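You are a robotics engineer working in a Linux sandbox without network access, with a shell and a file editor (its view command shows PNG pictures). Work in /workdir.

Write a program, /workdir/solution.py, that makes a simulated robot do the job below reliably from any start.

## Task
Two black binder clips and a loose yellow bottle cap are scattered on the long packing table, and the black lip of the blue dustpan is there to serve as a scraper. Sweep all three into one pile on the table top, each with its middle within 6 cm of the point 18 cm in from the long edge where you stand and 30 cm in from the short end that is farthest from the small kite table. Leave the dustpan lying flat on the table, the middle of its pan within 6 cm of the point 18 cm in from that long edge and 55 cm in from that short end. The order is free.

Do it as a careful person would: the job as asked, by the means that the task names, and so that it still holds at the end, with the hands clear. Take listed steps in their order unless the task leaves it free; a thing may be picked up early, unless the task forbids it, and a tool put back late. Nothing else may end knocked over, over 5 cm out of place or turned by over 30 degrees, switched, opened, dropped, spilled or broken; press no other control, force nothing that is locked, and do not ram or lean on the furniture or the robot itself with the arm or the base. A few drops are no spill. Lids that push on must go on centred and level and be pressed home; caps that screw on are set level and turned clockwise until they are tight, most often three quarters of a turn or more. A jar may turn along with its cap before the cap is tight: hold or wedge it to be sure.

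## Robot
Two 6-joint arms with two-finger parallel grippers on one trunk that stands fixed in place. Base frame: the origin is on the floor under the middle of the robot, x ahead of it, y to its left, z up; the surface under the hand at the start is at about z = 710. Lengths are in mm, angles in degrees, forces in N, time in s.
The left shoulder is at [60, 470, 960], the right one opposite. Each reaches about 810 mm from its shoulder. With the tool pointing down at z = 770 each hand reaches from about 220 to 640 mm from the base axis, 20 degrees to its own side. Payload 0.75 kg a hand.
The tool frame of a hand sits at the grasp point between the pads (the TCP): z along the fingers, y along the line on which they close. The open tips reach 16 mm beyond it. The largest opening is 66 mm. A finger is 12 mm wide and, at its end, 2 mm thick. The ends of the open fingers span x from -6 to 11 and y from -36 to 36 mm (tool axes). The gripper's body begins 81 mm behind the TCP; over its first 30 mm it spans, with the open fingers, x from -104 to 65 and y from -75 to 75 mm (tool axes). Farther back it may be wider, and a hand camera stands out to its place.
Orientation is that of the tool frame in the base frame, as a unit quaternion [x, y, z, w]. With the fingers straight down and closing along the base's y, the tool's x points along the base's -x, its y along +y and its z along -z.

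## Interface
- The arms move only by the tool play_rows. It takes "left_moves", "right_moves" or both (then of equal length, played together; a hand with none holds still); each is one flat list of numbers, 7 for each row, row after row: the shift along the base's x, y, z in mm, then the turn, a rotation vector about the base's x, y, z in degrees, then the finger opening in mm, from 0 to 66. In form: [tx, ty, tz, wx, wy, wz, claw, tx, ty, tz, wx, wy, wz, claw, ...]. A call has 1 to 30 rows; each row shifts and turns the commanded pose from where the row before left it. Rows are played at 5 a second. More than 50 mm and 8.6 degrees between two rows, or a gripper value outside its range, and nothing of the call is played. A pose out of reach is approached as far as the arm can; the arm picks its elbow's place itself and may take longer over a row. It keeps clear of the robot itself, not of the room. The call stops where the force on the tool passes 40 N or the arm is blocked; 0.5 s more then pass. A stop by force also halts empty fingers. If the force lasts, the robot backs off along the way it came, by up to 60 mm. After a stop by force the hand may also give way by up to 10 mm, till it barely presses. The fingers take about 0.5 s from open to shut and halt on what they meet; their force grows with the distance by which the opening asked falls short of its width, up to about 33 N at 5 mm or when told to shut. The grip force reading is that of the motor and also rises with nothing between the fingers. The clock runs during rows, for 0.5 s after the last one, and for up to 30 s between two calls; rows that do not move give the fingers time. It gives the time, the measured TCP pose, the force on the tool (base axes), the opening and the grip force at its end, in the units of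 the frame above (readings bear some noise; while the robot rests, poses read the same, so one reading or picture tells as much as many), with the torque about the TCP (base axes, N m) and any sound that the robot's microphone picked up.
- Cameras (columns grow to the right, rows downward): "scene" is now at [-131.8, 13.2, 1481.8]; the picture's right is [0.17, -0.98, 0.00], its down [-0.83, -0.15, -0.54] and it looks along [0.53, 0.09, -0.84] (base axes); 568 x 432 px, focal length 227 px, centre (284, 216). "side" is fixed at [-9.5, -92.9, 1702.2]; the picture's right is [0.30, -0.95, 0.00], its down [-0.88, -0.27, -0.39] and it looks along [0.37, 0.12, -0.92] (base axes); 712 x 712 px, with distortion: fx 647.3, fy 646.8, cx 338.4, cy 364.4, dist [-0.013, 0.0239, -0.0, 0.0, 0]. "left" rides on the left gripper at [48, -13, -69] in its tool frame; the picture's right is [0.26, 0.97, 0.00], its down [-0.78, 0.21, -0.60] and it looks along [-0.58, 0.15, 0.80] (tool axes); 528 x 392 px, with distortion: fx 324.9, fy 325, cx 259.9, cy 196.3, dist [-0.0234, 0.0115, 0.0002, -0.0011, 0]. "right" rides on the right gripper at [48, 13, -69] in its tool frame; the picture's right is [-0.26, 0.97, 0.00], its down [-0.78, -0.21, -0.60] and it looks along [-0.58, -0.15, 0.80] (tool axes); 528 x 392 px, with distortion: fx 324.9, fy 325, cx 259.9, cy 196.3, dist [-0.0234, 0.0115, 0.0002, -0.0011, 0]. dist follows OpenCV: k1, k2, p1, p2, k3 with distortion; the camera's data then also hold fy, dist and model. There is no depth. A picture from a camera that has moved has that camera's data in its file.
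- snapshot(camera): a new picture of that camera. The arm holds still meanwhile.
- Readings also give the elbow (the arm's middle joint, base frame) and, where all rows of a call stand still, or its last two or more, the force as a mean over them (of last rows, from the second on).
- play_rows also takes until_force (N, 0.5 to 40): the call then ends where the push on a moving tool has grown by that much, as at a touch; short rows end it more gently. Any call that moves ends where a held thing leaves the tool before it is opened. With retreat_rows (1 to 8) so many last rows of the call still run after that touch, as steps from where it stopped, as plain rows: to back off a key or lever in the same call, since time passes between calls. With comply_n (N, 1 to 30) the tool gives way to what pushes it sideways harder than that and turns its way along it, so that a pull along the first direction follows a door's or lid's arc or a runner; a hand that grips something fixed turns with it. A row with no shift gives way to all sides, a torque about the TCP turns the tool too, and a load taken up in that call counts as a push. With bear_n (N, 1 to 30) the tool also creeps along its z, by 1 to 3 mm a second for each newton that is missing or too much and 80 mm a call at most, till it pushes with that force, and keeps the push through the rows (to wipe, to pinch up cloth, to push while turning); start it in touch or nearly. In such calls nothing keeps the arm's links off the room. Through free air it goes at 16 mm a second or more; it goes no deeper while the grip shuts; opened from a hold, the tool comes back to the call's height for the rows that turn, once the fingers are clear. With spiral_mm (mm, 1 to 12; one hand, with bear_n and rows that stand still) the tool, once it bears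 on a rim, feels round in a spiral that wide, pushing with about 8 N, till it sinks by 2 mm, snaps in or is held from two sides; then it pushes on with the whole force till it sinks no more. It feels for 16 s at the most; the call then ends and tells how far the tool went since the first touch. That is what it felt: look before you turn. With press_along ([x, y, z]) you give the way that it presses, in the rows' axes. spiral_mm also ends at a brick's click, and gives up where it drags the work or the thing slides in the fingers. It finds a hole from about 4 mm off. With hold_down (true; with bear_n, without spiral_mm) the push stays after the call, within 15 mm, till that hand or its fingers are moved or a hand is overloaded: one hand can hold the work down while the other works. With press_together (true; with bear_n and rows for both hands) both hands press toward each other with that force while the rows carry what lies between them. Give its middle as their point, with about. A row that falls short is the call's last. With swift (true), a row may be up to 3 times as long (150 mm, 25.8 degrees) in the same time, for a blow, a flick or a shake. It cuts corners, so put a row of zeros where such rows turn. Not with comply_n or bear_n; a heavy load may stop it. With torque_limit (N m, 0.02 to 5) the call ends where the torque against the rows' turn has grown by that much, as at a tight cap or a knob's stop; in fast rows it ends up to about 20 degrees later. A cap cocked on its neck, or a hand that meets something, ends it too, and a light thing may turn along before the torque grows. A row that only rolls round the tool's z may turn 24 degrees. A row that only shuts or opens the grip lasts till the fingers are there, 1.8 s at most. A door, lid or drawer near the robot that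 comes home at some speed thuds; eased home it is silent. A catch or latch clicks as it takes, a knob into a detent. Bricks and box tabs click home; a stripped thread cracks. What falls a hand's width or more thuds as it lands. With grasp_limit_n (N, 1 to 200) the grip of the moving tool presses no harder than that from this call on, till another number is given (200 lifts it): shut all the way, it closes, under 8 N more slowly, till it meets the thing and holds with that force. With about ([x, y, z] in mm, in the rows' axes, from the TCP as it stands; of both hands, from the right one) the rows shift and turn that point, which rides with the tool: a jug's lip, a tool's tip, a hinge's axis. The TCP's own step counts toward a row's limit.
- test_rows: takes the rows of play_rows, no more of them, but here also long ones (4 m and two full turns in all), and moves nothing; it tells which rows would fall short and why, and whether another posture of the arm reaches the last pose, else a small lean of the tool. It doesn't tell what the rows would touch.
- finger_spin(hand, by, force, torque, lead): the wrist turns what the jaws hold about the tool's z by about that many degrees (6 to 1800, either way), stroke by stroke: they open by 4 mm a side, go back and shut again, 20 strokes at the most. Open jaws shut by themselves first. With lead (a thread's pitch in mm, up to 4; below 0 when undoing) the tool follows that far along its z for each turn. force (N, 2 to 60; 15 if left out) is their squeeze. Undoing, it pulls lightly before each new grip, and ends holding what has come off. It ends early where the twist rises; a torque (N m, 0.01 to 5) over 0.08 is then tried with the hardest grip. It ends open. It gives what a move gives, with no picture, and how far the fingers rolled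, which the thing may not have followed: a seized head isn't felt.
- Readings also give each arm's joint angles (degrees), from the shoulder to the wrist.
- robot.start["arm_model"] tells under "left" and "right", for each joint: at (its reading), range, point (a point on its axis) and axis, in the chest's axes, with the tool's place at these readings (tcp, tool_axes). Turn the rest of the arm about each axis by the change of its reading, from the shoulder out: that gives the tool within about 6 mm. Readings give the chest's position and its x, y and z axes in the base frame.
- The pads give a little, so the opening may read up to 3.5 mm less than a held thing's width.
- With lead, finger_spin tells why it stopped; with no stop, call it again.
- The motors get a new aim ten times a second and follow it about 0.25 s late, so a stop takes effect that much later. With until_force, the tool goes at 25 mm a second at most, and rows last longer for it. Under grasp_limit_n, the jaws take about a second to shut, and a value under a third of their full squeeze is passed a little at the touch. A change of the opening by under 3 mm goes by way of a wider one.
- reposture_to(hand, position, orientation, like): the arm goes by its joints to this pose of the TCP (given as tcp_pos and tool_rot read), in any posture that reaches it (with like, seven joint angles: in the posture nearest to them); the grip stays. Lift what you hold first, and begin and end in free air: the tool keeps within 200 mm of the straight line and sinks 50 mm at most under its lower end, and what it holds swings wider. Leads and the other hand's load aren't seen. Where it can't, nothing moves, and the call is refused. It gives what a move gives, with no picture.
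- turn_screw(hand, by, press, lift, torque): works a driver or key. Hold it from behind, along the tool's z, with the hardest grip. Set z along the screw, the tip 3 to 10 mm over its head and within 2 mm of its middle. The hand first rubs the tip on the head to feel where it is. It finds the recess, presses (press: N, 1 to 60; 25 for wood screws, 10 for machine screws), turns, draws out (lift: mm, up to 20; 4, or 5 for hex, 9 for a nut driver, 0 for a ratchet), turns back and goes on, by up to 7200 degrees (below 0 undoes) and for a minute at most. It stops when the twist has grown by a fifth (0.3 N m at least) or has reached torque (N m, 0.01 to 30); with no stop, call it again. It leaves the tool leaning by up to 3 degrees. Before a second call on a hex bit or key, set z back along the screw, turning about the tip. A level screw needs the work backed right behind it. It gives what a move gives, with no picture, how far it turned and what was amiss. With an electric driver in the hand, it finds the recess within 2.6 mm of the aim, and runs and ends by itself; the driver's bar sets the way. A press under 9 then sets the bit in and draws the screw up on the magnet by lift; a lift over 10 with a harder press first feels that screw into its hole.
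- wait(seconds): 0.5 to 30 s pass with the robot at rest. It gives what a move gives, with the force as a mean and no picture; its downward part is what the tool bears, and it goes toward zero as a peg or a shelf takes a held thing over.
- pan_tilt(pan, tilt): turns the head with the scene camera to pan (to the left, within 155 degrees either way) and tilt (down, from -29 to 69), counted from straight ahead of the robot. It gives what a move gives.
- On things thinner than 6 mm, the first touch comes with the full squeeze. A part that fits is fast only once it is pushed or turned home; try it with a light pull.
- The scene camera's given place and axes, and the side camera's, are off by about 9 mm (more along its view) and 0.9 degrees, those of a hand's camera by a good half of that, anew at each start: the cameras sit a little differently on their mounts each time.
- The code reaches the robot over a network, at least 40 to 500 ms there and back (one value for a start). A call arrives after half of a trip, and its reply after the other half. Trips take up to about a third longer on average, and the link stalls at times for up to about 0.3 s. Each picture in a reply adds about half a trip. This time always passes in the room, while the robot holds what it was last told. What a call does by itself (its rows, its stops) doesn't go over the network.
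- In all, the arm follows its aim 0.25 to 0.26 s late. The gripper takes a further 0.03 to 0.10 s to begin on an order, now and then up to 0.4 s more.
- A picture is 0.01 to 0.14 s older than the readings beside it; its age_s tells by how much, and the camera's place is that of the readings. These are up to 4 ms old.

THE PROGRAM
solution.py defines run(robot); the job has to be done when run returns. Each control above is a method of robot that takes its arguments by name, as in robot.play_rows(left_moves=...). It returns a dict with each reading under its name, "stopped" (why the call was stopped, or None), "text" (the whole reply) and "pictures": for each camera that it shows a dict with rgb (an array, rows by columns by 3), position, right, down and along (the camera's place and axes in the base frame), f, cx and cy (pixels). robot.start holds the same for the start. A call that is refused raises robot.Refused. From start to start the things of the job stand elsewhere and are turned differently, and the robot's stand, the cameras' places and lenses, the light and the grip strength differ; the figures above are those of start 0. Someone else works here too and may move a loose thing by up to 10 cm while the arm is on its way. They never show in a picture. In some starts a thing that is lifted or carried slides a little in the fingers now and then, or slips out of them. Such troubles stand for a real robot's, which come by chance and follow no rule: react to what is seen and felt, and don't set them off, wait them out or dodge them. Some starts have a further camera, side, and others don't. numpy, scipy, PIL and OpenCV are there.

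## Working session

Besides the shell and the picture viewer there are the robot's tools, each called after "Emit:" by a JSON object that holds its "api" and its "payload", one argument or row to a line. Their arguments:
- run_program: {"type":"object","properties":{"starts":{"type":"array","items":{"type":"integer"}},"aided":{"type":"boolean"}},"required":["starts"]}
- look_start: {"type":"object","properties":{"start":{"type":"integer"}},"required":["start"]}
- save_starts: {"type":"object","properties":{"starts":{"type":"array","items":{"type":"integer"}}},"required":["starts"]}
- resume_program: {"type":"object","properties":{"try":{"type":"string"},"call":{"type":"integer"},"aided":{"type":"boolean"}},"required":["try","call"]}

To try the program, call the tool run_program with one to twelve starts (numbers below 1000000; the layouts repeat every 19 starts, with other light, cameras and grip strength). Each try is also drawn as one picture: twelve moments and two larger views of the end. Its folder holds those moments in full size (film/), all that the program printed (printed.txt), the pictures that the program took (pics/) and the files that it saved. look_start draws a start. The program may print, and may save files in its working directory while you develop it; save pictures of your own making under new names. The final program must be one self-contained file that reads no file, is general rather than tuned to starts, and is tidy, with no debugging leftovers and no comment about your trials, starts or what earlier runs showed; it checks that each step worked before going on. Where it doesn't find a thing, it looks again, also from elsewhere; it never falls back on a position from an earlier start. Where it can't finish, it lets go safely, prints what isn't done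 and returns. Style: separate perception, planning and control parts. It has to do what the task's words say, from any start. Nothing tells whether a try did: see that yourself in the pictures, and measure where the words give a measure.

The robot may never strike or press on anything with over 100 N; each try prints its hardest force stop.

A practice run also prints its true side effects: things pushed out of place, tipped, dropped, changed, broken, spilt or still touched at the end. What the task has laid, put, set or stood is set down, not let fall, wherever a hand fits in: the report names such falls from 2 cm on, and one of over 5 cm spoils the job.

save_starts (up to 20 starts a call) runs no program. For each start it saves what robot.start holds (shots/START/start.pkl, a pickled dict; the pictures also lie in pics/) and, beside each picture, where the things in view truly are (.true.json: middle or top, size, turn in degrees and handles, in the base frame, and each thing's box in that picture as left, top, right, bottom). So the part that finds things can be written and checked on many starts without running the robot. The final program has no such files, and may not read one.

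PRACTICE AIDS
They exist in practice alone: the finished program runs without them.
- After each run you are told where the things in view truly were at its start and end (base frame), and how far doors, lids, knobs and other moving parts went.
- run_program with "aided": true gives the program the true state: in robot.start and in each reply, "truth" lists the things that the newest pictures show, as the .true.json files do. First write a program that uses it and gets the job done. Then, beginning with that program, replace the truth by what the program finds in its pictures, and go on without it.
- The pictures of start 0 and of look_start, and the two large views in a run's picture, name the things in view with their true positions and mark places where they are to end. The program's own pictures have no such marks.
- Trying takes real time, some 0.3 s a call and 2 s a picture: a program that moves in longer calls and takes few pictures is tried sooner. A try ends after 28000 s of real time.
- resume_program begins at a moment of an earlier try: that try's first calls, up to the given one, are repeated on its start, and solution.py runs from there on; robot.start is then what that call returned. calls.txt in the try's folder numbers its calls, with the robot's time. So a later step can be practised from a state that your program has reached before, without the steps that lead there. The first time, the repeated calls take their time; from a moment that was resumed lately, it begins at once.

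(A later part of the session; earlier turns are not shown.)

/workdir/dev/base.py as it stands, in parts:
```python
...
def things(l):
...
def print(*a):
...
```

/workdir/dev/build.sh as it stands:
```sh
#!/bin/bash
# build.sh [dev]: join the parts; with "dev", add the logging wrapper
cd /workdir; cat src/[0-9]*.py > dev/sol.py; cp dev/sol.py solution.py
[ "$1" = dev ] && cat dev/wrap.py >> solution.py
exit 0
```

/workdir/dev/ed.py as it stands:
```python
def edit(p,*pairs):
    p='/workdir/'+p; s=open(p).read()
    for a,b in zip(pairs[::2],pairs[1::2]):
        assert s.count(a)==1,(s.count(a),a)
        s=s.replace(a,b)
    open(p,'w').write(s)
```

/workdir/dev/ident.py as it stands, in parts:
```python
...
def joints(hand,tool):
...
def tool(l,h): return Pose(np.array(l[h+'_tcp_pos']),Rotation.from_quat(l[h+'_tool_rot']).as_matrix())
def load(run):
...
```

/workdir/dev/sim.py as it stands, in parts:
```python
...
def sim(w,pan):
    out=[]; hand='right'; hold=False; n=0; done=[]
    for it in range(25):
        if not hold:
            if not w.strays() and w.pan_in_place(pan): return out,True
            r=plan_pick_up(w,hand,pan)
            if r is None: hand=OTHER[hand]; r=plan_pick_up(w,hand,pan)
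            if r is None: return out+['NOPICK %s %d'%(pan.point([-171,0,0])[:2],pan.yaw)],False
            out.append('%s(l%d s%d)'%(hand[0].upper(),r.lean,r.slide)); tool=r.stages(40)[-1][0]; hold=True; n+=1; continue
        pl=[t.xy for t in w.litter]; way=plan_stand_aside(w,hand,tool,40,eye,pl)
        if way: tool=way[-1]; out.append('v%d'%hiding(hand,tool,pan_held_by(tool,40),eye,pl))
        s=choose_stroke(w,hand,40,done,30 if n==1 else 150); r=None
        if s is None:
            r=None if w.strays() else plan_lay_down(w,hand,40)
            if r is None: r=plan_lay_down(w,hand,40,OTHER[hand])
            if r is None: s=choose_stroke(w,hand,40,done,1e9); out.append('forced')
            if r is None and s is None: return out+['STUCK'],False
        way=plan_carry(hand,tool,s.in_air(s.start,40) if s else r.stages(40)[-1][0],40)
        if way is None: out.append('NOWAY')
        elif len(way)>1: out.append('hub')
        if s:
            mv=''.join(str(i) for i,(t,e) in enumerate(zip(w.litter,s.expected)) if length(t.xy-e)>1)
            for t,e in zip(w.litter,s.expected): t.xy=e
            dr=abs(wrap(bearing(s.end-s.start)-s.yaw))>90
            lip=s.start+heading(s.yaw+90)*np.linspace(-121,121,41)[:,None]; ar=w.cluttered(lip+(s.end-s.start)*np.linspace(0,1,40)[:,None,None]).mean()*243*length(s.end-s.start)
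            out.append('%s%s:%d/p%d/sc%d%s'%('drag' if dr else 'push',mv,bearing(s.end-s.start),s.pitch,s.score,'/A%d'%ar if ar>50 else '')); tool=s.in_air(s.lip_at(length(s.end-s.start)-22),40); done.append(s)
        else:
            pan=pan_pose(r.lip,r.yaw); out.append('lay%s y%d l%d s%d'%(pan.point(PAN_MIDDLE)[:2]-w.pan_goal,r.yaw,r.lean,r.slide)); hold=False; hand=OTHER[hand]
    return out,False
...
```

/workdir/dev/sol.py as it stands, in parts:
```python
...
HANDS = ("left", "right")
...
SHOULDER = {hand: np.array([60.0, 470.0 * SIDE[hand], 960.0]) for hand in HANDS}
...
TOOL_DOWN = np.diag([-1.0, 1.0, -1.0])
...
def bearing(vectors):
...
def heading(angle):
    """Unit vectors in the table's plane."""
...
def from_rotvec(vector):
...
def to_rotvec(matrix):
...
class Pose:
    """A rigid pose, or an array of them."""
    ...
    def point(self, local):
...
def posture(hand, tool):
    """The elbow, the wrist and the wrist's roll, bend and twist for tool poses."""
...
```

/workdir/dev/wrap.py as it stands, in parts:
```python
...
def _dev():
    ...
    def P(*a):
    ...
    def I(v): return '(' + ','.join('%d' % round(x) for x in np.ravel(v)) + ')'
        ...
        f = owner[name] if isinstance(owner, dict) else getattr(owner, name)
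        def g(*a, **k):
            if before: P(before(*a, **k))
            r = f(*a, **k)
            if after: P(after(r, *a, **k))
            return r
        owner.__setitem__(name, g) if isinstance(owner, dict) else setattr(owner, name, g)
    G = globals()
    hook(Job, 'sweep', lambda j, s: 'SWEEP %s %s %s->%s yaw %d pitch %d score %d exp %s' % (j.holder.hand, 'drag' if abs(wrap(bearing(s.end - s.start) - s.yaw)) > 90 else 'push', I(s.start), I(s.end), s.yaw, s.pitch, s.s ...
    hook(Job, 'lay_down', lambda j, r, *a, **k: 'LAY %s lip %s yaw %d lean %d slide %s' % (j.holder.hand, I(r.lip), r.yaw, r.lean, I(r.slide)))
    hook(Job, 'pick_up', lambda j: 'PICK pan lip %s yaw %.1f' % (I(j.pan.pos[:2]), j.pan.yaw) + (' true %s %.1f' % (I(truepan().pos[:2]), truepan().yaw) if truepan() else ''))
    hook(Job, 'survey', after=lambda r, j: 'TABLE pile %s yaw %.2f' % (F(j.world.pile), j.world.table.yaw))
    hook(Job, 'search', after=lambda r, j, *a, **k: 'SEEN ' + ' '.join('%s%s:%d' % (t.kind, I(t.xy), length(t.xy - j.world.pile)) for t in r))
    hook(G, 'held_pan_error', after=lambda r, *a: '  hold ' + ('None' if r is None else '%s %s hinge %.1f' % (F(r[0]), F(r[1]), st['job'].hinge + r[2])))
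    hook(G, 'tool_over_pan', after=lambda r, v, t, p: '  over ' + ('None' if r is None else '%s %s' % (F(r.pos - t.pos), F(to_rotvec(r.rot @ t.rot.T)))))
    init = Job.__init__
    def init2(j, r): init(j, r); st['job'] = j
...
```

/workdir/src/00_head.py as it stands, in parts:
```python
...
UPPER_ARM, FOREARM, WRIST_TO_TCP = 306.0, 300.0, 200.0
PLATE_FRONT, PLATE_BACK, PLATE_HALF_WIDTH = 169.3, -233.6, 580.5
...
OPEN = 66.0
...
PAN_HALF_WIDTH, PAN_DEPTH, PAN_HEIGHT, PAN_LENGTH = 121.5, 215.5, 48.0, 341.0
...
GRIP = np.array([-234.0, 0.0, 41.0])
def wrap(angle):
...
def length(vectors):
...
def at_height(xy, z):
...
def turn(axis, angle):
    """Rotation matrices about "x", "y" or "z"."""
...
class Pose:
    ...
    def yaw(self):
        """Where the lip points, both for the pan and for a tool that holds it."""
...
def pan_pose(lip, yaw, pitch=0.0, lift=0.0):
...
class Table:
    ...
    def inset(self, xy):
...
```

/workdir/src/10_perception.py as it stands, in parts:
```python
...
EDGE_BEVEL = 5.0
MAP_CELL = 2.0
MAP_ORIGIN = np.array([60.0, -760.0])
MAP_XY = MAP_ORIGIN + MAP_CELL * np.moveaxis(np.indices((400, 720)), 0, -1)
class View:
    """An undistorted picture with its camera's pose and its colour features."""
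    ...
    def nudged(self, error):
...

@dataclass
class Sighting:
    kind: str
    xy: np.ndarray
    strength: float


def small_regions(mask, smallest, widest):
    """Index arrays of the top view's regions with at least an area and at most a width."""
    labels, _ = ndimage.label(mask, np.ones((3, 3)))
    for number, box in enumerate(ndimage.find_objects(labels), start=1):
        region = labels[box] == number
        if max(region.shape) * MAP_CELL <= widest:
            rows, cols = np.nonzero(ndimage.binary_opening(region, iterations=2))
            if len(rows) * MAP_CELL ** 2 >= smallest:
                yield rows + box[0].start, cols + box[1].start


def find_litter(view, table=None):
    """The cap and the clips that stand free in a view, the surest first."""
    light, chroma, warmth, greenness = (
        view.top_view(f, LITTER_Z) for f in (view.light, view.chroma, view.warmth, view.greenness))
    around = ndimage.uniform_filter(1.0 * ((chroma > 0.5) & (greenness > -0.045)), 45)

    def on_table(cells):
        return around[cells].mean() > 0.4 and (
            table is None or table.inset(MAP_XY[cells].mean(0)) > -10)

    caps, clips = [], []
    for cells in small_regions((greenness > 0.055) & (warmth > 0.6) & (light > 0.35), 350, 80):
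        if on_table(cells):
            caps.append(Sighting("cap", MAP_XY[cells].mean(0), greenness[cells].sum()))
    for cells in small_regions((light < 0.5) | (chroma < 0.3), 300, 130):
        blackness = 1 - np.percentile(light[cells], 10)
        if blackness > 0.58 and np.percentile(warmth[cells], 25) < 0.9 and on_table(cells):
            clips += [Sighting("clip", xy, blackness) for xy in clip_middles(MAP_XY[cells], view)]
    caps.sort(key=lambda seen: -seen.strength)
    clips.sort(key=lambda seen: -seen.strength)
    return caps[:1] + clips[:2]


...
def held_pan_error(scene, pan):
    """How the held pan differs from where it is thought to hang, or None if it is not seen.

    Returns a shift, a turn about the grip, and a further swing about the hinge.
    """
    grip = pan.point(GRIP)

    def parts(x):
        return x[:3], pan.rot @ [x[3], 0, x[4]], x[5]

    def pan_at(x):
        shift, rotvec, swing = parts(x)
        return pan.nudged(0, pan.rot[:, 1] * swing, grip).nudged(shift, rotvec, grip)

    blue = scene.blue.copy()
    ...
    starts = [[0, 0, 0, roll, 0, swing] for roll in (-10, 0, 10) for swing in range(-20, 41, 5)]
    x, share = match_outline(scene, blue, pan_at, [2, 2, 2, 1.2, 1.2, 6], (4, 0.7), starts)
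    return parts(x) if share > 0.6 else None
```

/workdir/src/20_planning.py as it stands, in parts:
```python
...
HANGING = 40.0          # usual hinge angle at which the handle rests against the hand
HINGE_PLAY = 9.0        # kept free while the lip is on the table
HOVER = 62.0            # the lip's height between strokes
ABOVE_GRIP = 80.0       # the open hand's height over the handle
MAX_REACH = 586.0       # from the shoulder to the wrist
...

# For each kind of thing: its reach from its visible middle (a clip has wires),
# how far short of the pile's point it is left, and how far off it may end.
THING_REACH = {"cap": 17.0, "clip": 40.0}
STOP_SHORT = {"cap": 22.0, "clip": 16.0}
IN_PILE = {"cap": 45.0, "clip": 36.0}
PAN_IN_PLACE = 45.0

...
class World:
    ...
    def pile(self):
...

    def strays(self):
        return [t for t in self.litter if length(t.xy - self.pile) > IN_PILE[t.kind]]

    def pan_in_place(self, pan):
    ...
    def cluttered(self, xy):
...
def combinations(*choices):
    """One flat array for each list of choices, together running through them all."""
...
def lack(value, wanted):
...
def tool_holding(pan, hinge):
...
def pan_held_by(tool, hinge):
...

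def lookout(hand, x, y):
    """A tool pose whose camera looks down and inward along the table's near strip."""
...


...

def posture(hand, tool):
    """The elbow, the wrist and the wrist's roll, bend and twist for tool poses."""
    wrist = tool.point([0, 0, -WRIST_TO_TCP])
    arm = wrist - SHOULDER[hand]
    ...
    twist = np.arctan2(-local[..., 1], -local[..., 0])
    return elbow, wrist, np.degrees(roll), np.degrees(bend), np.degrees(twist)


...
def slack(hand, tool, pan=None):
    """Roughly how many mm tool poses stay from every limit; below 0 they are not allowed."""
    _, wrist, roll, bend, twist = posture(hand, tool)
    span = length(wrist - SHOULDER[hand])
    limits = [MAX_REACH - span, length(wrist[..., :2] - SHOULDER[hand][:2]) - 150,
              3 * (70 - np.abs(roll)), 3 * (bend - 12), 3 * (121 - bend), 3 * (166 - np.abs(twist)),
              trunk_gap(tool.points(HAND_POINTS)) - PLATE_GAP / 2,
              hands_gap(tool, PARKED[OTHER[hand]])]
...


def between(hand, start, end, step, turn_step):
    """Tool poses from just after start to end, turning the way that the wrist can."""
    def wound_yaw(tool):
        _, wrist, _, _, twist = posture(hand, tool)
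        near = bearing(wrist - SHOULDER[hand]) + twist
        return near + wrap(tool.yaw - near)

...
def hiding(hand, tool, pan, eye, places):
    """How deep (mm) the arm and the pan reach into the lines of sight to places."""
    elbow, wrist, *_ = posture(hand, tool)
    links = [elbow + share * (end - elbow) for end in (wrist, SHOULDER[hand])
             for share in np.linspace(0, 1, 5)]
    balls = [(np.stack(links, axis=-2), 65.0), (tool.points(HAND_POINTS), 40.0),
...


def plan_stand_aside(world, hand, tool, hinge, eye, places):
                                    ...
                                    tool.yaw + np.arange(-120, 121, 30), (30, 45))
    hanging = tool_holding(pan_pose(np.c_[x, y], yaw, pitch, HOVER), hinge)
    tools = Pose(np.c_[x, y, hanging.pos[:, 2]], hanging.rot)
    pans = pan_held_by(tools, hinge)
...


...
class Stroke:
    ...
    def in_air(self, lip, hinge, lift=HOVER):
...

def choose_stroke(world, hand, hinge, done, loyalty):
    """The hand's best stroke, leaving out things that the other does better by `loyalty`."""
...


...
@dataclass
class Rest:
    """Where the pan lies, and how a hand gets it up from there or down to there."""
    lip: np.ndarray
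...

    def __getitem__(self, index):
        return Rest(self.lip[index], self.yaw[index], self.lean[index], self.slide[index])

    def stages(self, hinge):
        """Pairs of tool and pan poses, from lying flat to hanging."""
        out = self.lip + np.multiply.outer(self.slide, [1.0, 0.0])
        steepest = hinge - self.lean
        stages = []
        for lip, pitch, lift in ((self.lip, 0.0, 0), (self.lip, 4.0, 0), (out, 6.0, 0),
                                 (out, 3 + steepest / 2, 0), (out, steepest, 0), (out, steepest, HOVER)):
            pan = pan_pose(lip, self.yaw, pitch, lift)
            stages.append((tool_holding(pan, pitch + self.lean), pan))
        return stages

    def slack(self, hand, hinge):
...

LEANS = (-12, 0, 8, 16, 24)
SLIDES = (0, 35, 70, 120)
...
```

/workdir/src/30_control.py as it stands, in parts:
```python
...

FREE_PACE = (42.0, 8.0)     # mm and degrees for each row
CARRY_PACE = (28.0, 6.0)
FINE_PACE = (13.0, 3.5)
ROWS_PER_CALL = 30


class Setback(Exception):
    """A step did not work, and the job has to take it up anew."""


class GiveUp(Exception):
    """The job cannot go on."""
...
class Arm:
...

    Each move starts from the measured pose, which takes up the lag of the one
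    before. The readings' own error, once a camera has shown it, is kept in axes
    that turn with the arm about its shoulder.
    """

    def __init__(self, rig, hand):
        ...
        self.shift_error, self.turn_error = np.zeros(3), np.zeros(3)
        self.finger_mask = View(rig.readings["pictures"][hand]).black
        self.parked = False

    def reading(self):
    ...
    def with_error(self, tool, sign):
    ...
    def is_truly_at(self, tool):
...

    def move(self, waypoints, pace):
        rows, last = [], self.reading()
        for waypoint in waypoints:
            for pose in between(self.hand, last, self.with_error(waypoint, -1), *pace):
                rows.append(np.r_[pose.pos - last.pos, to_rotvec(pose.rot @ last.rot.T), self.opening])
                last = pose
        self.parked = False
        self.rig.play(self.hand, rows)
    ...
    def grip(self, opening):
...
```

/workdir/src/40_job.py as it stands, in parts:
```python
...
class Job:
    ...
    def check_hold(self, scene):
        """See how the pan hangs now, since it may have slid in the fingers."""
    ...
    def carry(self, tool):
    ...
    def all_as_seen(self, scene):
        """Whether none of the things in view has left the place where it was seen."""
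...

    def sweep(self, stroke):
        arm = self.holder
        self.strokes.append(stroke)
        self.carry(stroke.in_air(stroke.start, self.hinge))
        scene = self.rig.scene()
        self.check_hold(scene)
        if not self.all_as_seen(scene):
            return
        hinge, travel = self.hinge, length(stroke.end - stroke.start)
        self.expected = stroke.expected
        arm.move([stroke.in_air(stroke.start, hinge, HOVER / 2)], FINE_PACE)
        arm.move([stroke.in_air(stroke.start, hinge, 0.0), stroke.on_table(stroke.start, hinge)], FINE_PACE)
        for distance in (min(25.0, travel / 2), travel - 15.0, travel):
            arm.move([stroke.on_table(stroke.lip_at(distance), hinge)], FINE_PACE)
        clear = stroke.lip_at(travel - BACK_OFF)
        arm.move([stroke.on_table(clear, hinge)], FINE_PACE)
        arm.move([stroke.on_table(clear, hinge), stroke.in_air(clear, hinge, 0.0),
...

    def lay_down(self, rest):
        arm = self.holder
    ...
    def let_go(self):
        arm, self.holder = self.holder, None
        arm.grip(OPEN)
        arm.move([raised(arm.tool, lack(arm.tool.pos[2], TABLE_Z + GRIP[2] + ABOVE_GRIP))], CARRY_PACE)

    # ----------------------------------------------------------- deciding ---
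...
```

View /workdir/pics/a.png

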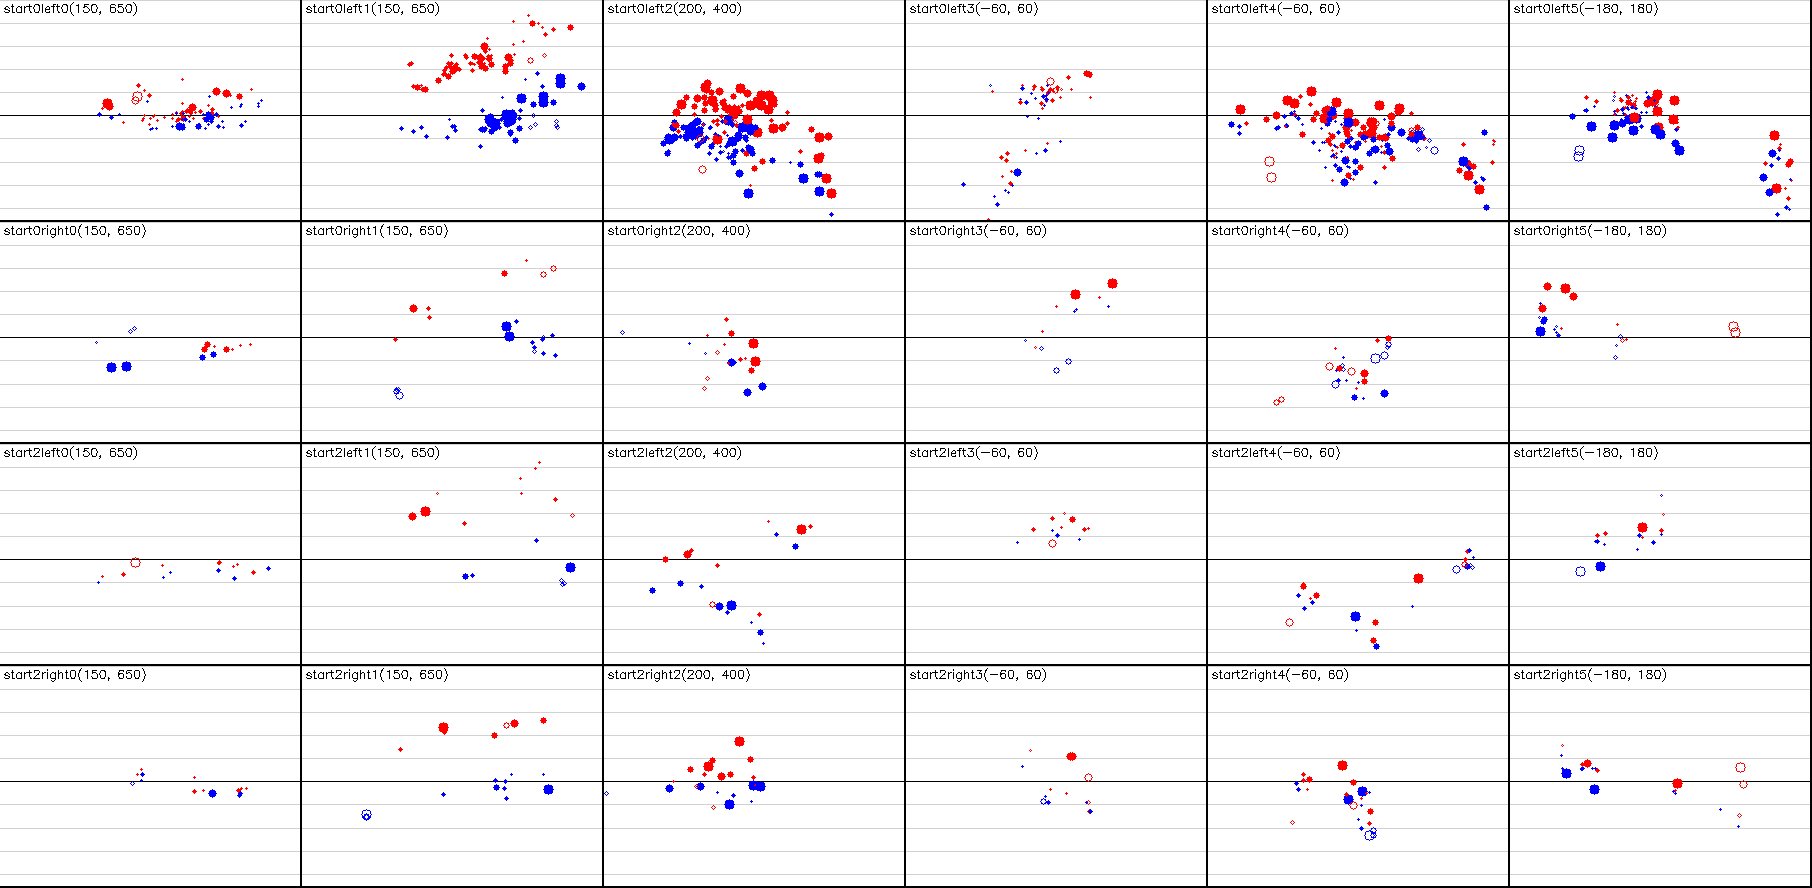

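```bash
cd /workdir/dev && cat > ident3.py <<'E'
from ident import *
np.set_printoptions(suppress=True,precision=2,linewidth=200)
def seq(run,h):
    L=pickle.load(open('/workdir/runs/%s/log.pkl'%run,'rb')); c=tool(L[0][2],h); P=[c.pos];Rr=[c.rot];H=[0];idx=[];M=[]
    for name,kw,l,held in L:
        if name=='play_rows' and h+'_moves' in kw:
            for r in np.reshape(kw[h+'_moves'],(-1,7)):
                c=c.nudged(r[:3],r[3:6],c.pos); P.append(c.pos); Rr.append(c.rot); H.append(r[6]<1)
            idx.append(len(P)-1); M.append(tool(l,h))
    return Pose(np.array(P),np.array(Rr)),np.array(H)*1.,np.array(idx),Pose(np.array([m.pos for m in M]),np.array([m.rot for m in M]))
def arms(h,t):
    el,wr,*_=posture(h,t); com=t.point([0,0,-60]); b=bearing(wr-SHOULDER[h]); out=heading(b); d=lambda v,u:(v[:,:2]*u).sum(1)
    return np.c_[0*b,d(com-SHOULDER[h],out),d(com-el,out),d(com-wr,heading(b+90)),d(com-wr,out),0*b]/500
if __name__=='__main__':
 for run in sys.argv[1:]:
  for h in HANDS:
    C,H,idx,M=seq(run,h); q=joints(h,M)
    def pred(x):
        c=Pose(C.pos+x[:3],C.rot@from_rotvec(x[3:6])); Q=joints(h,c); m=arms(h,c)
        d=x[6:12]+np.abs(m)*[0,x[12],0,0,0,0]; T=Q-m*([0,x[13],x[14],x[15],x[16],0]+H[:,None]*[0,x[17],x[17],0,0,0])
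        o=T.copy()
        for i in range(1,len(T)): o[i]=np.minimum(np.maximum(o[i-1],T[i]-d[i]),T[i]+d[i])
        return o[idx]
    x0=np.r_[np.zeros(6),.3,1.3,.5,.3,.3,.3,0,0,0,0,0,.8]
    r=least_squares(lambda x:np.r_[(pred(x)-q).ravel(),(x-x0)*.01],x0,loss='soft_l1',f_scale=.3)
    print(run,h,len(idx),'off',r.x[:6],'startrot',to_rotvec(C.rot[0].T@TOOL_DOWN),'d',r.x[6:13],'g',r.x[13:],'rms',(pred(r.x)-q).std(0))
E
python ident3.py 011_start0 011_start2
```

```text
011_start0 left 201 off [-0.76 -3.18  8.    0.75 -0.92 -0.18] startrot [ 0.46 -0.57 -0.11] d [0.17 0.84 0.69 0.14 0.26 0.23 0.6 ] g [ 1.46  0.57  4.98 -2.31  0.17] rms [0.2  0.29 0.51 0.18 0.36 0.33]
011_start0 right 34 off [ 0.86  2.14  9.62 -0.96 -0.98 -0.07] startrot [-0.57 -0.57  0.11] d [0.13 0.65 0.45 0.18 0.25 0.23 0.61] g [ 1.4   1.21  2.77 -1.17 -0.04] rms [0.12 0.26 0.38 0.24 0.3  0.31]
011_start2 left 35 off [ 0.17 -0.48 10.31  1.14 -0.75 -0.05] startrot [ 0.69 -0.46 -0.11] d [0.15 0.82 0.62 0.14 0.25 0.22 0.42] g [ 1.4   0.54 -1.95 -1.91  0.16] rms [0.11 0.3  0.27 0.22 0.2  0.26]
011_start2 right 34 off [-1.31  0.33  7.07 -0.46 -0.85 -0.05] startrot [-0.23 -0.46  0.11] d [0.1  0.4  0.42 0.23 0.21 0.24 0.83] g [ 1.67 -0.05 -0.26 -2.2   0.33] rms [0.13 0.21 0.39 0.21 0.3  0.28]
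```

```bash
cd /workdir/dev && cp -r ../src ../dev/src_v1 && python - <<'E'
from ed import edit
import re
P='src/20_planning.py'
edit(P,
'''HINGE_PLAY = 9.0        # kept free while the lip is on the table
HOVER = 62.0            # the lip's height between strokes
''','''WIDEST_HINGE = 54.0     # the same once the handle has crept in the fingers
PRESS = 3.5             # the hinge is closed this much on landing and again along a stroke
CLEARANCE = 32.0        # at this height the lip passes over the things
BACK_OFF = 22.0         # the lip leaves the things by this much before it is lifted
''',
'''IN_PILE = {"cap": 45.0, "clip": 36.0}
''','''IN_PILE = {"cap": 46.0, "clip": 36.0}
''',
'''    def strays(self):
        return [t for t in self.litter if length(t.xy - self.pile) > IN_PILE[t.kind]]
''','''    def strays(self, leeway=0.0):
        return [t for t in self.litter if length(t.xy - self.pile) > IN_PILE[t.kind] + leeway]
''',
'''def lookout(hand''','''def hover(pitch, hinge):
    """A lip height from which the pan may swing fully open and still clear the things."""
    steepest = np.minimum(pitch + lack(hinge, WIDEST_HINGE) + 2, 80.0)
    return CLEARANCE + ((turn("y", steepest) - turn("y", pitch)) @ GRIP)[..., 2]


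def lookout(hand''',
'''def posture(hand, tool):
    """The elbow, the wrist and the wrist's roll, bend and twist for tool poses."""
''','''@dataclass
class Posture:
    """Where an arm's elbow and wrist are, and its joint angles from the shoulder out."""
    elbow: np.ndarray
    wrist: np.ndarray
    swing: np.ndarray
    rise: np.ndarray
    stretch: np.ndarray
    roll: np.ndarray
    bend: np.ndarray
    twist: np.ndarray


def posture(hand, tool):
''',
'''    return elbow, wrist, np.degrees(roll), np.degrees(bend), np.degrees(twist)
''','''    stretch = np.arccos((forearm * (SHOULDER[hand] - elbow)).sum(-1) / UPPER_ARM)
    return Posture(elbow, wrist, bearing(arm), *np.degrees([rise, stretch, roll, bend, twist]))
''',
'''    _, wrist, roll, bend, twist = posture(hand, tool)
    span = length(wrist - SHOULDER[hand])
    limits = [MAX_REACH - span, length(wrist[..., :2] - SHOULDER[hand][:2]) - 150,
              3 * (70 - np.abs(roll)), 3 * (bend - 12), 3 * (121 - bend), 3 * (166 - np.abs(twist)),
''','''    arm = posture(hand, tool)
    span = arm.wrist - SHOULDER[hand]
    limits = [MAX_REACH - length(span), length(span[..., :2]) - 150,
              3 * (70 - np.abs(arm.roll)), 3 * (166 - np.abs(arm.twist)),
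              3 * (arm.bend - 12), 3 * (121 - arm.bend),
''',
'''        _, wrist, _, _, twist = posture(hand, tool)
        near = bearing(wrist - SHOULDER[hand]) + twist
''','''        arm = posture(hand, tool)
        near = arm.swing + arm.twist
''',
'''    elbow, wrist, *_ = posture(hand, tool)
    links = [elbow + share * (end - elbow) for end in (wrist, SHOULDER[hand])
''','''    arm = posture(hand, tool)
    links = [arm.elbow + share * (end - arm.elbow) for end in (arm.wrist, SHOULDER[hand])
''',
'''yaw, pitch, HOVER), hinge)
    tools =''','''yaw, pitch, hover(pitch, hinge)), hinge)
    tools =''',
'''        steepest = hinge - self.lean
        stages = []
        for lip, pitch, lift in ((self.lip, 0.0, 0), (self.lip, 4.0, 0), (out, 6.0, 0),
                                 (out, 3 + steepest / 2, 0), (out, steepest, 0), (out, steepest, HOVER)):
            pan = pan_pose(lip, self.yaw, pitch, lift)
            stages.append((tool_holding(pan, pitch + self.lean), pan))
''','''        steep = np.clip(hinge - self.lean, 24.0, 40.0)
        stages = []
        for lip, pitch, lift, angle in (
                (self.lip, 0.0, 0.0, self.lean),
                (self.lip, 4.0, 0.0, self.lean + 4),
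                (out, 6.0, 0.0, self.lean + 6),
                (out, (6 + steep) / 2, 0.0, (self.lean + 6 + hinge) / 2),
                (out, steep, 0.0, hinge),
                (out, steep, hover(steep, hinge), hinge)):
            pan = pan_pose(lip, self.yaw, pitch, lift)
            stages.append((tool_holding(pan, angle), pan))
''',
'LEANS = (-12, 0, 8, 16, 24)','LEANS = (-30, -15, 0, 8, 16, 24)')
s=open('/workdir/'+P).read()
a=s.index('@dataclass\nclass Stroke'); b=s.index('def choose_stroke')
s=s[:a]+'''@dataclass
class Stroke(Batch):
    """One straight pass of the lip over the table."""
    start: np.ndarray
    course: np.ndarray
    travel: np.ndarray
    drawn: np.ndarray   # 1 if the hand goes ahead of the lip, 0 if it pushes it
    pitch: np.ndarray
    swoop: np.ndarray   # the lip comes down from this much farther out, to pass under the plate
    score: np.ndarray

    def lip_at(self, travel):
        return self.start + np.asarray(travel)[..., None] * heading(self.course)

    @property
    def overhang(self):
        """The pan's underside meets a thing this much sooner than the lip's edge."""
        return THING_HEIGHT / np.tan(np.radians(self.pitch))

    def stages(self, hinge):
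        """Pairs of tool and pan poses: 3 to land, 3 to sweep, 3 to back off and lift."""
        pressed, clear = hinge - 2 * PRESS, self.lip_at(self.travel - BACK_OFF)
        # A drawn lip would swing on into the things if lifted before the hinge is open.
        lifted = np.where(self.drawn > 0, max(hinge, HANGING), pressed)
        stages = []
        for lip, lift, angle, stuck in (
                (self.start + np.multiply.outer(self.swoop, [1, 0]), hover(self.pitch, hinge), hinge, hinge),
                (self.start, CLEARANCE, hinge, hinge),
                (self.start, 0.0, hinge, hinge),
                (self.start, 0.0, hinge - PRESS, hinge - PRESS),
                (self.lip_at(self.travel / 2), 0.0, hinge - 1.5 * PRESS, hinge - 1.5 * PRESS),
                (self.lip_at(self.travel), 0.0, pressed, pressed),
                (clear, 0.0, pressed, pressed),
                (clear, 0.0, lifted, pressed),
                (clear, hover(self.pitch, lifted), lifted, pressed)):
            tool = tool_holding(pan_pose(lip, self.course + 180 * self.drawn, self.pitch, lift), angle)
            stages.append((tool, pan_held_by(tool, stuck)))
        return stages

    def relation(self, thing):
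        """How far a thing lies ahead of the lip and beside its end, and how far it is shoved."""
        along = ((thing.xy - self.start) * heading(self.course)).sum(-1)
        beside = np.abs(((thing.xy - self.start) * heading(self.course + 90)).sum(-1)) - PAN_HALF_WIDTH
        shove = lack(along, self.travel + THING_RADIUS + self.drawn * self.overhang)
        return along, beside, shove * ((along > 0) & (beside < 28))

    def outcome(self, thing):
        return thing.xy + self.relation(thing)[2][..., None] * heading(self.course)


def work_left(world, thing, xy):
    """A cost for a thing lying at xy: one more stroke unless it is well inside the pile."""
    distance = length(xy - world.pile)
    outside = np.clip((distance - IN_PILE[thing.kind] + 14) / 14, 0, 1)
    awkward = lack(xy[..., 0], PLATE_FRONT + 100) + lack(world.table.inset(xy), 90)
    return 0.6 * distance + 90 * outside + 2 * awkward + 40 * world.cluttered(xy)


def candidate_strokes(world, target):
    to_pile = world.pile - target.xy
    veer, share, offset, pitch, drawn, swoop = combinations(
        (0, -5, 5, -11, 11, -20, 20, -32, 32, -45, 45, -60, 60), (1, 0.65, 0.35),
        (0, -30, 30, -55, 55, -80, 80), (30, 36, 42, 49, 56), (0, 1), (0, 70))
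    course = bearing(to_pile) + veer
    ahead = heading(course)
    run_up = THING_REACH[target.kind] + 18.0
    travel = run_up - THING_RADIUS + share * (ahead @ to_pile - STOP_SHORT[target.kind])
    score = -0.004 * offset ** 2 - 0.06 * (pitch - 45 + 6 * drawn) ** 2 - 0.05 * swoop
    strokes = Stroke(target.xy + heading(course + 90) * offset[:, None],
                     course, travel, drawn, pitch, swoop, score)
    strokes.start = strokes.lip_at(-run_up - drawn * strokes.overhang)
    return strokes


def litter_score(world, strokes, thing, is_target):
    """What strokes gain or spoil for one thing; -inf where they must not be made."""
    along, beside, shove = strokes.relation(thing)
    under_pan = (along > 0) == (strokes.drawn > 0)
    landing = np.hypot(lack(under_pan * strokes.overhang, np.abs(along)), np.maximum(beside, 0))
    grazed = (shove > 0) & (beside > -30)
    farthest = strokes.outcome(thing)
    after = np.where(grazed[:, None], thing.xy, farthest)
    score = (work_left(world, thing, thing.xy) - work_left(world, thing, after)
             - 4 * lack(landing, THING_REACH[thing.kind] + 12) - grazed * np.minimum(shove, 40))
    allowed = ((landing > 25)
               & (world.table.inset(farthest) >= min(70, world.table.inset(thing.xy) - 5))
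               & (farthest[:, 0] >= min(PLATE_FRONT + 80, thing.xy[0] - 5)))
    if is_target:
        allowed &= length(after - world.pile) < length(thing.xy - world.pile) - 10
    return np.where(allowed, score, -np.inf)


def table_score(world, strokes):
    """Penalties for scraping over other things and for a lip beyond the table's edge."""
    lip = strokes.start[:, None] + heading(strokes.course + 90)[:, None] * np.linspace(-125, 125, 21)[:, None]
    way = strokes.lip_at(strokes.travel) - strokes.start
    swept = lip[:, None] + way[:, None, None] * np.linspace(0, 1, 12)[:, None, None]
    scraped = world.cluttered(swept).mean((1, 2)) * 250 * np.abs(strokes.travel)
    overboard = (world.table.inset(lip) < 8).mean(1)
    score = -scraped / 35 - overboard * np.where(strokes.drawn > 0, 20, 50)
    return np.where((overboard < 0.6) | (strokes.drawn > 0), score, -np.inf)


def plan_stroke(world, hand, hinge, target, done):
    """The best stroke of a hand that brings a thing nearer to the pile, or None."""
    strokes = candidate_strokes(world, target)
    strokes.score += table_score(world, strokes)
    for thing in world.litter:
        strokes.score += litter_score(world, strokes, thing, thing is target)
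    for earlier in done:
        strokes.score -= 25 * ((strokes.drawn == earlier.drawn)
                               & (np.abs(wrap(strokes.course - earlier.course)) < 25))
    strokes = strokes[np.isfinite(strokes.score)]
    room = np.min([slack(hand, *stage) for stage in strokes.stages(hinge)], axis=0)
    strokes.score -= lack(room, 20)
    strokes = strokes[room >= 0]
    return strokes[np.argmax(strokes.score)] if len(strokes.score) else None


'''+s[b:]
open('/workdir/'+P,'w').write(s)
edit(P,'''class Rest:
''','''class Rest(Batch):
''','''    def __getitem__(self, index):
        return Rest(self.lip[index], self.yaw[index], self.lean[index], self.slide[index])

''','',
'''# For each kind of thing''','''THING_RADIUS, THING_HEIGHT = 16.0, 12.0
# For each kind of thing''')
edit('src/00_head.py','''@dataclass
class Pose:
    """A rigid pose, or an array of them."""
    pos: np.ndarray
    rot: np.ndarray

    def __getitem__(self, index):
        return Pose(self.pos[index], self.rot[index])
''','''class Batch:
    """A record whose fields may be arrays over many alternatives; indexing picks from them."""

    def __getitem__(self, index):
        return type(self)(*(field[index] for field in vars(self).values()))


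@dataclass
class Pose(Batch):
    pos: np.ndarray
    rot: np.ndarray
''')
edit('src/30_control.py','''FREE_PACE = (42.0, 8.0)     # mm and degrees for each row
''','''ROW_LIMIT = (49.0, 8.4)     # mm and degrees for each row
FREE_PACE = (42.0, 7.5)
''','''ROWS_PER_CALL = 30
''','''ROWS_PER_CALL = 30

# Degrees by which the shoulder and the elbow stay behind their commands; the
# last two grow with the hand's distance from the shoulder, in mm.
FRICTION_LAG = np.array([0.65, 0.5])
FRICTION_LAG_PER_MM = np.array([0.0012, 0.0])
SAG_PER_MM = np.array([0.0031, 0.0])
''',
'''    Each move starts from the measured pose, which takes up the lag of the one
    before. The readings' own error, once a camera has shown it, is kept in axes
    that turn with the arm about its shoulder.
''','''    The commands lead the soft joints by their usual lag, and each move starts
    from the measured pose, which takes up the rest. The readings' own error,
    once a camera has shown it, is kept in axes that turn with the arm.
''',
'''        self.finger_mask = View(''','''        self.drive = np.zeros(2)    # the way that shoulder and elbow last ran, from -1 to 1
        self.finger_mask = View(''',
'''    def move(self, waypoints, pace):
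        rows, last = [], self.reading()
        for waypoint in waypoints:
            for pose in between(self.hand, last, self.with_error(waypoint, -1), *pace):
                rows.append(np.r_[pose.pos - last.pos, to_rotvec(pose.rot @ last.rot.T), self.opening])
                last = pose
''','''    def command_for(self, tool):
        arm = posture(self.hand, tool)
        reach = length((tool.pos - SHOULDER[self.hand])[:2])
        lag = SAG_PER_MM * reach + self.drive * (FRICTION_LAG + FRICTION_LAG_PER_MM * reach)
        axis = at_height(heading(arm.swing - 90), 0.0)
        return tool.nudged(0, lag[1] * axis, arm.elbow).nudged(0, lag[0] * axis, SHOULDER[self.hand])

    def rows_for(self, last, tool):
        before, old, new = self.command_for(last), posture(self.hand, last), posture(self.hand, tool)
        run = np.array([new.rise - old.rise, new.stretch - old.stretch])
        self.drive = np.clip(self.drive + run / 0.2, -1, 1)
        after = self.command_for(tool)
        step = np.array([after.pos - before.pos, to_rotvec(after.rot @ before.rot.T)])
        count = int(np.max(length(step) / ROW_LIMIT)) + 1
        return [np.append(step / count, self.opening)] * count

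    def move(self, waypoints, pace):
        rows, last = [], self.reading()
        for waypoint in waypoints:
            for tool in between(self.hand, last, self.with_error(waypoint, -1), *pace):
                rows += self.rows_for(last, tool)
                last = tool
''')
edit('src/10_perception.py','[2, 2, 2, 1.2, 1.2, 6]','[3.5, 3.5, 3, 1.2, 1.2, 6]',
'''        return around[cells].mean() > 0.4 and (
            table is None or table.inset(MAP_XY[cells].mean(0)) > -10)
''','''        xy = MAP_XY[cells].mean(0)
        return (around[cells].mean() > 0.4 and xy[0] < FARTHEST_LITTER
                and (table is None or table.inset(xy) > -10))
''','''MAP_CELL = 2.0
''','''FARTHEST_LITTER = 720.0     # no lip gets behind a thing that lies farther ahead
MAP_CELL = 2.0
''')
J='src/40_job.py'
s=open('/workdir/'+J).read()
a=s.index('    def sweep('); b=s.index('    def lay_down')
s=s[:a]+'''    def sweep(self, stroke):
        arm = self.holder
        self.carry(stroke.stages(self.hinge)[0][0])
        scene = self.rig.scene()
        self.check_hold(scene)
        if not self.all_as_seen(scene):
            return
        self.strokes.append(stroke)
        self.expected = [stroke.outcome(thing) for thing in self.world.litter]
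        stages = [tool for tool, _ in stroke.stages(self.hinge)]
        self.hinge -= 2 * PRESS
        for part in (stages[1:2], stages[2:4], stages[4:5], stages[5:6], stages[6:7], stages[7:]):
            arm.move(part, FINE_PACE)
        self.check_hold(self.rig.scene())

'''+s[b:]
open('/workdir/'+J,'w').write(s)
edit(J,'''        arm.grip(OPEN)
''','''        arm.grip(OPEN)
        arm.is_truly_at(arm.reading())
''')
edit('dev/wrap.py',"""'SWEEP %s %s %s->%s yaw %d pitch %d score %d exp %s' % (j.holder.hand, 'drag' if abs(wrap(bearing(s.end - s.start) - s.yaw)) > 90 else 'push', I(s.start), I(s.end), s.yaw, s.pitch, s.score, ' '.join(I(e) for e in s.expected)))""",
"""'SWEEP %s %s %s->%s yaw %d pitch %d swoop %d score %d exp %s' % (j.holder.hand, 'drag' if s.drawn else 'push', I(s.start), I(s.lip_at(s.travel)), wrap(s.course + 180 * s.drawn), s.pitch, s.swoop, s.score, ' '.join(I(s.outcome(t)) for t in j.world.litter)))""")
edit('dev/sim.py',"s.in_air(s.start,40)","s.stages(40)[0][0]","""        if s:
""","""        if s:
            tool=s.stages(40)[-1][0]; done.append(s); import types; s=types.SimpleNamespace(**vars(s),expected=[s.outcome(t) for t in w.litter],end=s.lip_at(s.travel),yaw=s.course+180*s.drawn)
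""","; tool=s.in_air(s.lip_at(length(s.end-s.start)-22),40); done.append(s)","")
E
./build.sh dev; python sim.py
```

```text
0 True 3.7s R(l8 s0) lay[-32. -32.] y-75 l8 s0 L(l16 s0) v2 drag1:-77/p42/sc184 v0 drag02:58/p36/sc149 v0 drag2:134/p36/sc149 v0 lay[0. 0.] y-60 l16 s0
1 True 5.4s R(l8 s0) push02:136/p56/sc157 hub lay[32. 64.] y-60 l8 s0 L(l16 s0) hub drag1:-18/p42/sc201 v0 hub drag0:64/p36/sc111 v0 lay[32. 64.] y-60 l16 s0 R(l8 s0) hub lay[0. 0.] y-180 l8 s0
2 True 5.4s R(l8 s35) drag2:148/p36/sc151 v0 push0:58/p56/sc123 v0 lay[-32.  64.] y-75 l8 s0 L(l16 s0) v0 drag1:-64/p56/sc115 v0 lay[-32.  64.] y-75 l16 s0 R(l8 s0) lay[0. 0.] y-180 l8 s0
3 True 4.0s R(l8 s35) push02:118/p36/sc182 lay[0. 0.] y-45 l8 s0 L(l16 s0) push1:-101/p42/sc173/A67 drag0:36/p42/sc163 v0 lay[0. 0.] y-60 l16 s0
4 True 4.0s R(l0 s70) push02:123/p42/sc172 hub lay[32. 64.] y-60 l8 s0 L(l16 s0) drag0:40/p36/sc171 v0 push1:-127/p42/sc114/A268 lay[12. 12.] y-60 l16 s0
5 True 4.1s R(l8 s0) lay[32. 64.] y-15 l8 s0 L(l16 s0) v0 drag1:-70/p49/sc180 v0 drag0:53/p36/sc152 v0 drag2:172/p36/sc91/A498 v0 lay[0. 0.] y-60 l16 s0
6 True 3.7s R(l8 s0) lay[  0. -96.] y-60 l8 s0 L(l16 s0) v0 drag02:130/p36/sc188 v0 drag1:-56/p42/sc164 v0 drag0:47/p36/sc149 v0 lay[0. 0.] y-60 l8 s0
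7 True 3.6s R(l8 s35) drag2:169/p42/sc70 v0 lay[64. 64.] y-45 l8 s0 L(l16 s0) drag0:58/p42/sc134 v0 push1:-109/p49/sc115/A1354 lay[12. 12.] y-60 l16 s0
8 True 4.0s R(l8 s0) drag2:154/p30/sc45 v0 push02:58/p49/sc134 v0 lay[-32.  32.] y-90 l0 s0 L(l16 s0) v0 drag1:-74/p49/sc249 v0 drag2:123/p36/sc116 v0 lay[ 0. 24.] y-60 l16 s0
9 True 4.1s R(l8 s0) push02:124/p42/sc166 lay[-32.  32.] y-75 l8 s0 L(l16 s0) hub drag1:-17/p42/sc182 v0 drag0:47/p36/sc155 v0 push1:-93/p42/sc107 lay[ 0. 24.] y-60 l16 s0
10 True 3.6s R(l8 s35) push02:134/p49/sc135 hub lay[32. 64.] y-60 l8 s0 L(l16 s0) drag0:51/p42/sc140 v0 push1:-100/p42/sc110 lay[12. 12.] y-60 l16 s0
11 True 3.4s R(l8 s0) push0:58/p49/sc122 v0 lay[ 0. 32.] y-45 l8 s0 L(l16 s0) v0 push1:-101/p42/sc192 drag2:142/p30/sc148 v0 lay[ 0. 24.] y-60 l16 s0
12 True 4.8s R(l8 s35) push2:113/p30/sc31/A118 lay[0. 0.] y-45 l8 s0 L(l16 s0) v0 drag1:-96/p36/sc164 v0 drag0:53/p36/sc152 v0 drag2:145/p42/sc142 v0 lay[0. 0.] y-60 l16 s0
13 True 3.6s R(l8 s35) lay[-32.  -0.] y-75 l0 s0 L(l16 s0) v0 drag1:-71/p42/sc200 v0 drag2:137/p30/sc176 v0 drag0:53/p36/sc152 v0 lay[0. 0.] y-60 l16 s0
14 True 4.2s R(l0 s0) drag02:133/p49/sc153 v0 push0:50/p56/sc115 v0 lay[-32.  64.] y-75 l8 s0 L(l16 s0) v0 drag1:-64/p56/sc218 v0 lay[-32.  64.] y-75 l16 s0 R(l8 s0) lay[0. 0.] y-180 l8 s0
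15 True 3.3s R(l8 s0) lay[-0. -0.] y-30 l16 s0 L(l16 s0) v0 drag01:-19/p49/sc207 v0 drag0:58/p36/sc150 v0 drag2:138/p36/sc151 v0 lay[0. 0.] y-60 l16 s0
16 True 3.9s R(l8 s35) lay[64. 64.] y-60 l0 s0 L(l16 s0) v0 drag1:-66/p49/sc167/A2124 v0 drag0:58/p42/sc134 v0 drag2:-176/p30/sc53/A1740 v0 lay[0. 0.] y-75 l16 s0
17 True 4.3s R(l8 s35) lay[ 32. -32.] y-90 l8 s35 L(l16 s0) drag02:48/p36/sc208 v0 drag02:111/p42/sc55 v0 push2:-163/p49/sc100/A461 v0 push1:-101/p42/sc21/A4312 lay[12. -0.] y-105 l16 s35
18 True 3.8s R(l0 s0) hub lay[0. 0.] y-45 l8 s0 L(l16 s0) v0 drag02:136/p36/sc164 v0 drag1:-51/p49/sc156/A167 v0 drag0:52/p36/sc152 v0 lay[0. 0.] y-60 l16 s0
```

```bash
cd /workdir/dev && python - <<'E'
from ed import edit
edit('src/20_planning.py','np.clip(hinge - self.lean, 24.0, 40.0)','np.clip(hinge - self.lean, 14.0, 40.0)')
E
./build.sh dev; python sim.py | cut -c1-200 | sed -n '2,3p;15p'
```

```text
1 True 3.7s R(l8 s0) push02:136/p56/sc157 hub lay[64. 64.] y-60 l8 s0 L(l24 s0) hub drag1:-18/p42/sc201 v0 hub drag0:64/p36/sc111 v0 lay[0. 0.] y-75 l24 s0
2 True 3.6s R(l8 s35) drag2:148/p36/sc151 v0 push0:58/p56/sc123 v0 lay[ 0. 32.] y-60 l8 s0 L(l24 s0) v2 drag1:-64/p56/sc115 v0 hub lay[ 0. 24.] y-60 l24 s0
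14 True 2.8s R(l0 s0) drag02:133/p49/sc153 v0 push0:50/p56/sc115 v0 lay[ 0. 32.] y-60 l8 s0 L(l24 s0) v0 drag1:-64/p56/sc218 v0 hub lay[ 0. 24.] y-60 l24 s0
```

Emit:
{"api": "run_program", "payload": {
  "starts": [0,2,17,7],
  "aided": true
}}

```text
start 0: the program ran to its end; ended at 150 s after 77 calls; force stops 0; side effects: none; picture: runs/012_start0/film.png
truly, at the start (base frame, mm): binder clip middle [359.0, 332.0, 718.0], turned 10.0 degrees; packing table front top [350.0, -310.0, 710.0], turned -90.0 degrees; binder clip middle [484.0, 26.0, 718.0], turned 141.0 degrees; lid middle [320.0, 30.0, 717.0], turned -90.0 degrees; dustpan middle [370.0, -261.0, 742.0], turned 4.0 degrees
truly, at the end (base frame, mm): binder clip middle [393.0, 171.0, 718.0], turned 10.0 degrees; packing table front top [350.0, -310.0, 710.0], turned -90.0 degrees; binder clip middle [425.0, 105.0, 718.0], turned 163.0 degrees; lid middle [388.0, 126.0, 717.0], turned -98.0 degrees; dustpan middle [397.0, -74.0, 742.0], turned -60.0 degrees
The clips and the cap are in the pile, and the dustpan lies at its place.

start 2: the program ran to its end; ended at 130 s after 76 calls; force stops 0; side effects: none; picture: runs/012_start2/film.png
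truly, at the start (base frame, mm): binder clip middle [337.0, 146.0, 718.0], turned 130.0 degrees; packing table front top [350.0, -410.0, 710.0], turned -90.0 degrees; binder clip middle [545.0, -66.0, 718.0], turned -131.0 degrees; lid middle [320.0, -70.0, 717.0], turned -90.0 degrees; dustpan middle [316.0, -332.0, 742.0], turned 86.0 degrees
truly, at the end (base frame, mm): binder clip middle [379.0, 41.0, 718.0], turned 111.0 degrees; packing table front top [350.0, -410.0, 710.0], turned -90.0 degrees; binder clip middle [430.0, 36.0, 718.0], turned -156.0 degrees; lid middle [403.0, 16.0, 717.0], turned -90.0 degrees; dustpan middle [389.0, -145.0, 742.0], turned -61.0 degrees
The clips and the cap are in the pile, and the dustpan lies at its place.

start 17: the program ran to its end; ended at 162 s after 88 calls; force stops 0; side effects: sleeve was pushed out of place; sleeve was pushed out of place; picture: runs/012_start17/film.png
truly, at the start (base frame, mm): binder clip middle [335.0, 320.0, 718.0], turned 134.0 degrees; packing table front top [250.0, -310.0, 710.0], turned -90.0 degrees; binder clip middle [403.0, 6.0, 718.0], turned -74.0 degrees; lid middle [220.0, 30.0, 717.0], turned -90.0 degrees; dustpan middle [310.0, -318.0, 742.0], turned 90.0 degrees; kite sleeve middle [770.0, 200.0, 712.0], its own corners [[390.0, 226.0, 710.0], [390.0, 174.0, 710.0], [1130.0, 174.0, 713.0], [1130.0, 226.0, 713.0]], 100% lying open; kite sleeve middle [782.0, 292.0, 712.0], its own corners [[402.0, 318.0, 710.0], [402.0, 266.0, 710.0], [1142.0, 266.0, 713.0], [1142.0, 318.0, 713.0]], 100% lying open; kite sleeve middle [794.0, 384.0, 712.0], its own corners [[414.0, 410.0, 710.0], [414.0, 358.0, 710.0], [1154.0, 358.0, 713.0], [1154.0,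 410.0, 713.0]], 100% lying open
truly, at the end (base frame, mm): binder clip middle [302.0, 142.0, 718.0], turned 164.0 degrees; packing table front top [250.0, -310.0, 710.0], turned -90.0 degrees; binder clip middle [343.0, 132.0, 718.0], turned -72.0 degrees; lid middle [291.0, 102.0, 717.0], turned -105.0 degrees; dustpan middle [331.0, -61.0, 742.0], turned -102.0 degrees
The clips and the cap are in the pile, and the dustpan lies at its place.

start 7: the program ran to its end; ended at 198 s after 117 calls; force stops 0; side effects: none; picture: runs/012_start7/film.png
truly, at the start (base frame, mm): binder clip middle [422.0, 299.0, 718.0], turned 134.0 degrees; packing table front top [300.0, -360.0, 710.0], turned -90.0 degrees; binder clip middle [447.0, 51.0, 718.0], turned -39.0 degrees; lid middle [270.0, -20.0, 717.0], turned -90.0 degrees; dustpan middle [313.0, -286.0, 742.0], turned -93.0 degrees
truly, at the end (base frame, mm): binder clip middle [356.0, 106.0, 718.0], turned 168.0 degrees; packing table front top [300.0, -360.0, 710.0], turned -90.0 degrees; binder clip middle [365.0, 80.0, 718.0], turned -12.0 degrees; lid middle [328.0, 84.0, 717.0], turned -92.0 degrees; dustpan middle [354.0, -115.0, 742.0], turned -76.0 degrees
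Trying again: the left arm stopped: stopped in row 1 (left hand): the held thing left the tool; the commanded pose is now the measured one
The clips and the cap are in the pile, and the dustpan lies at its place.
```

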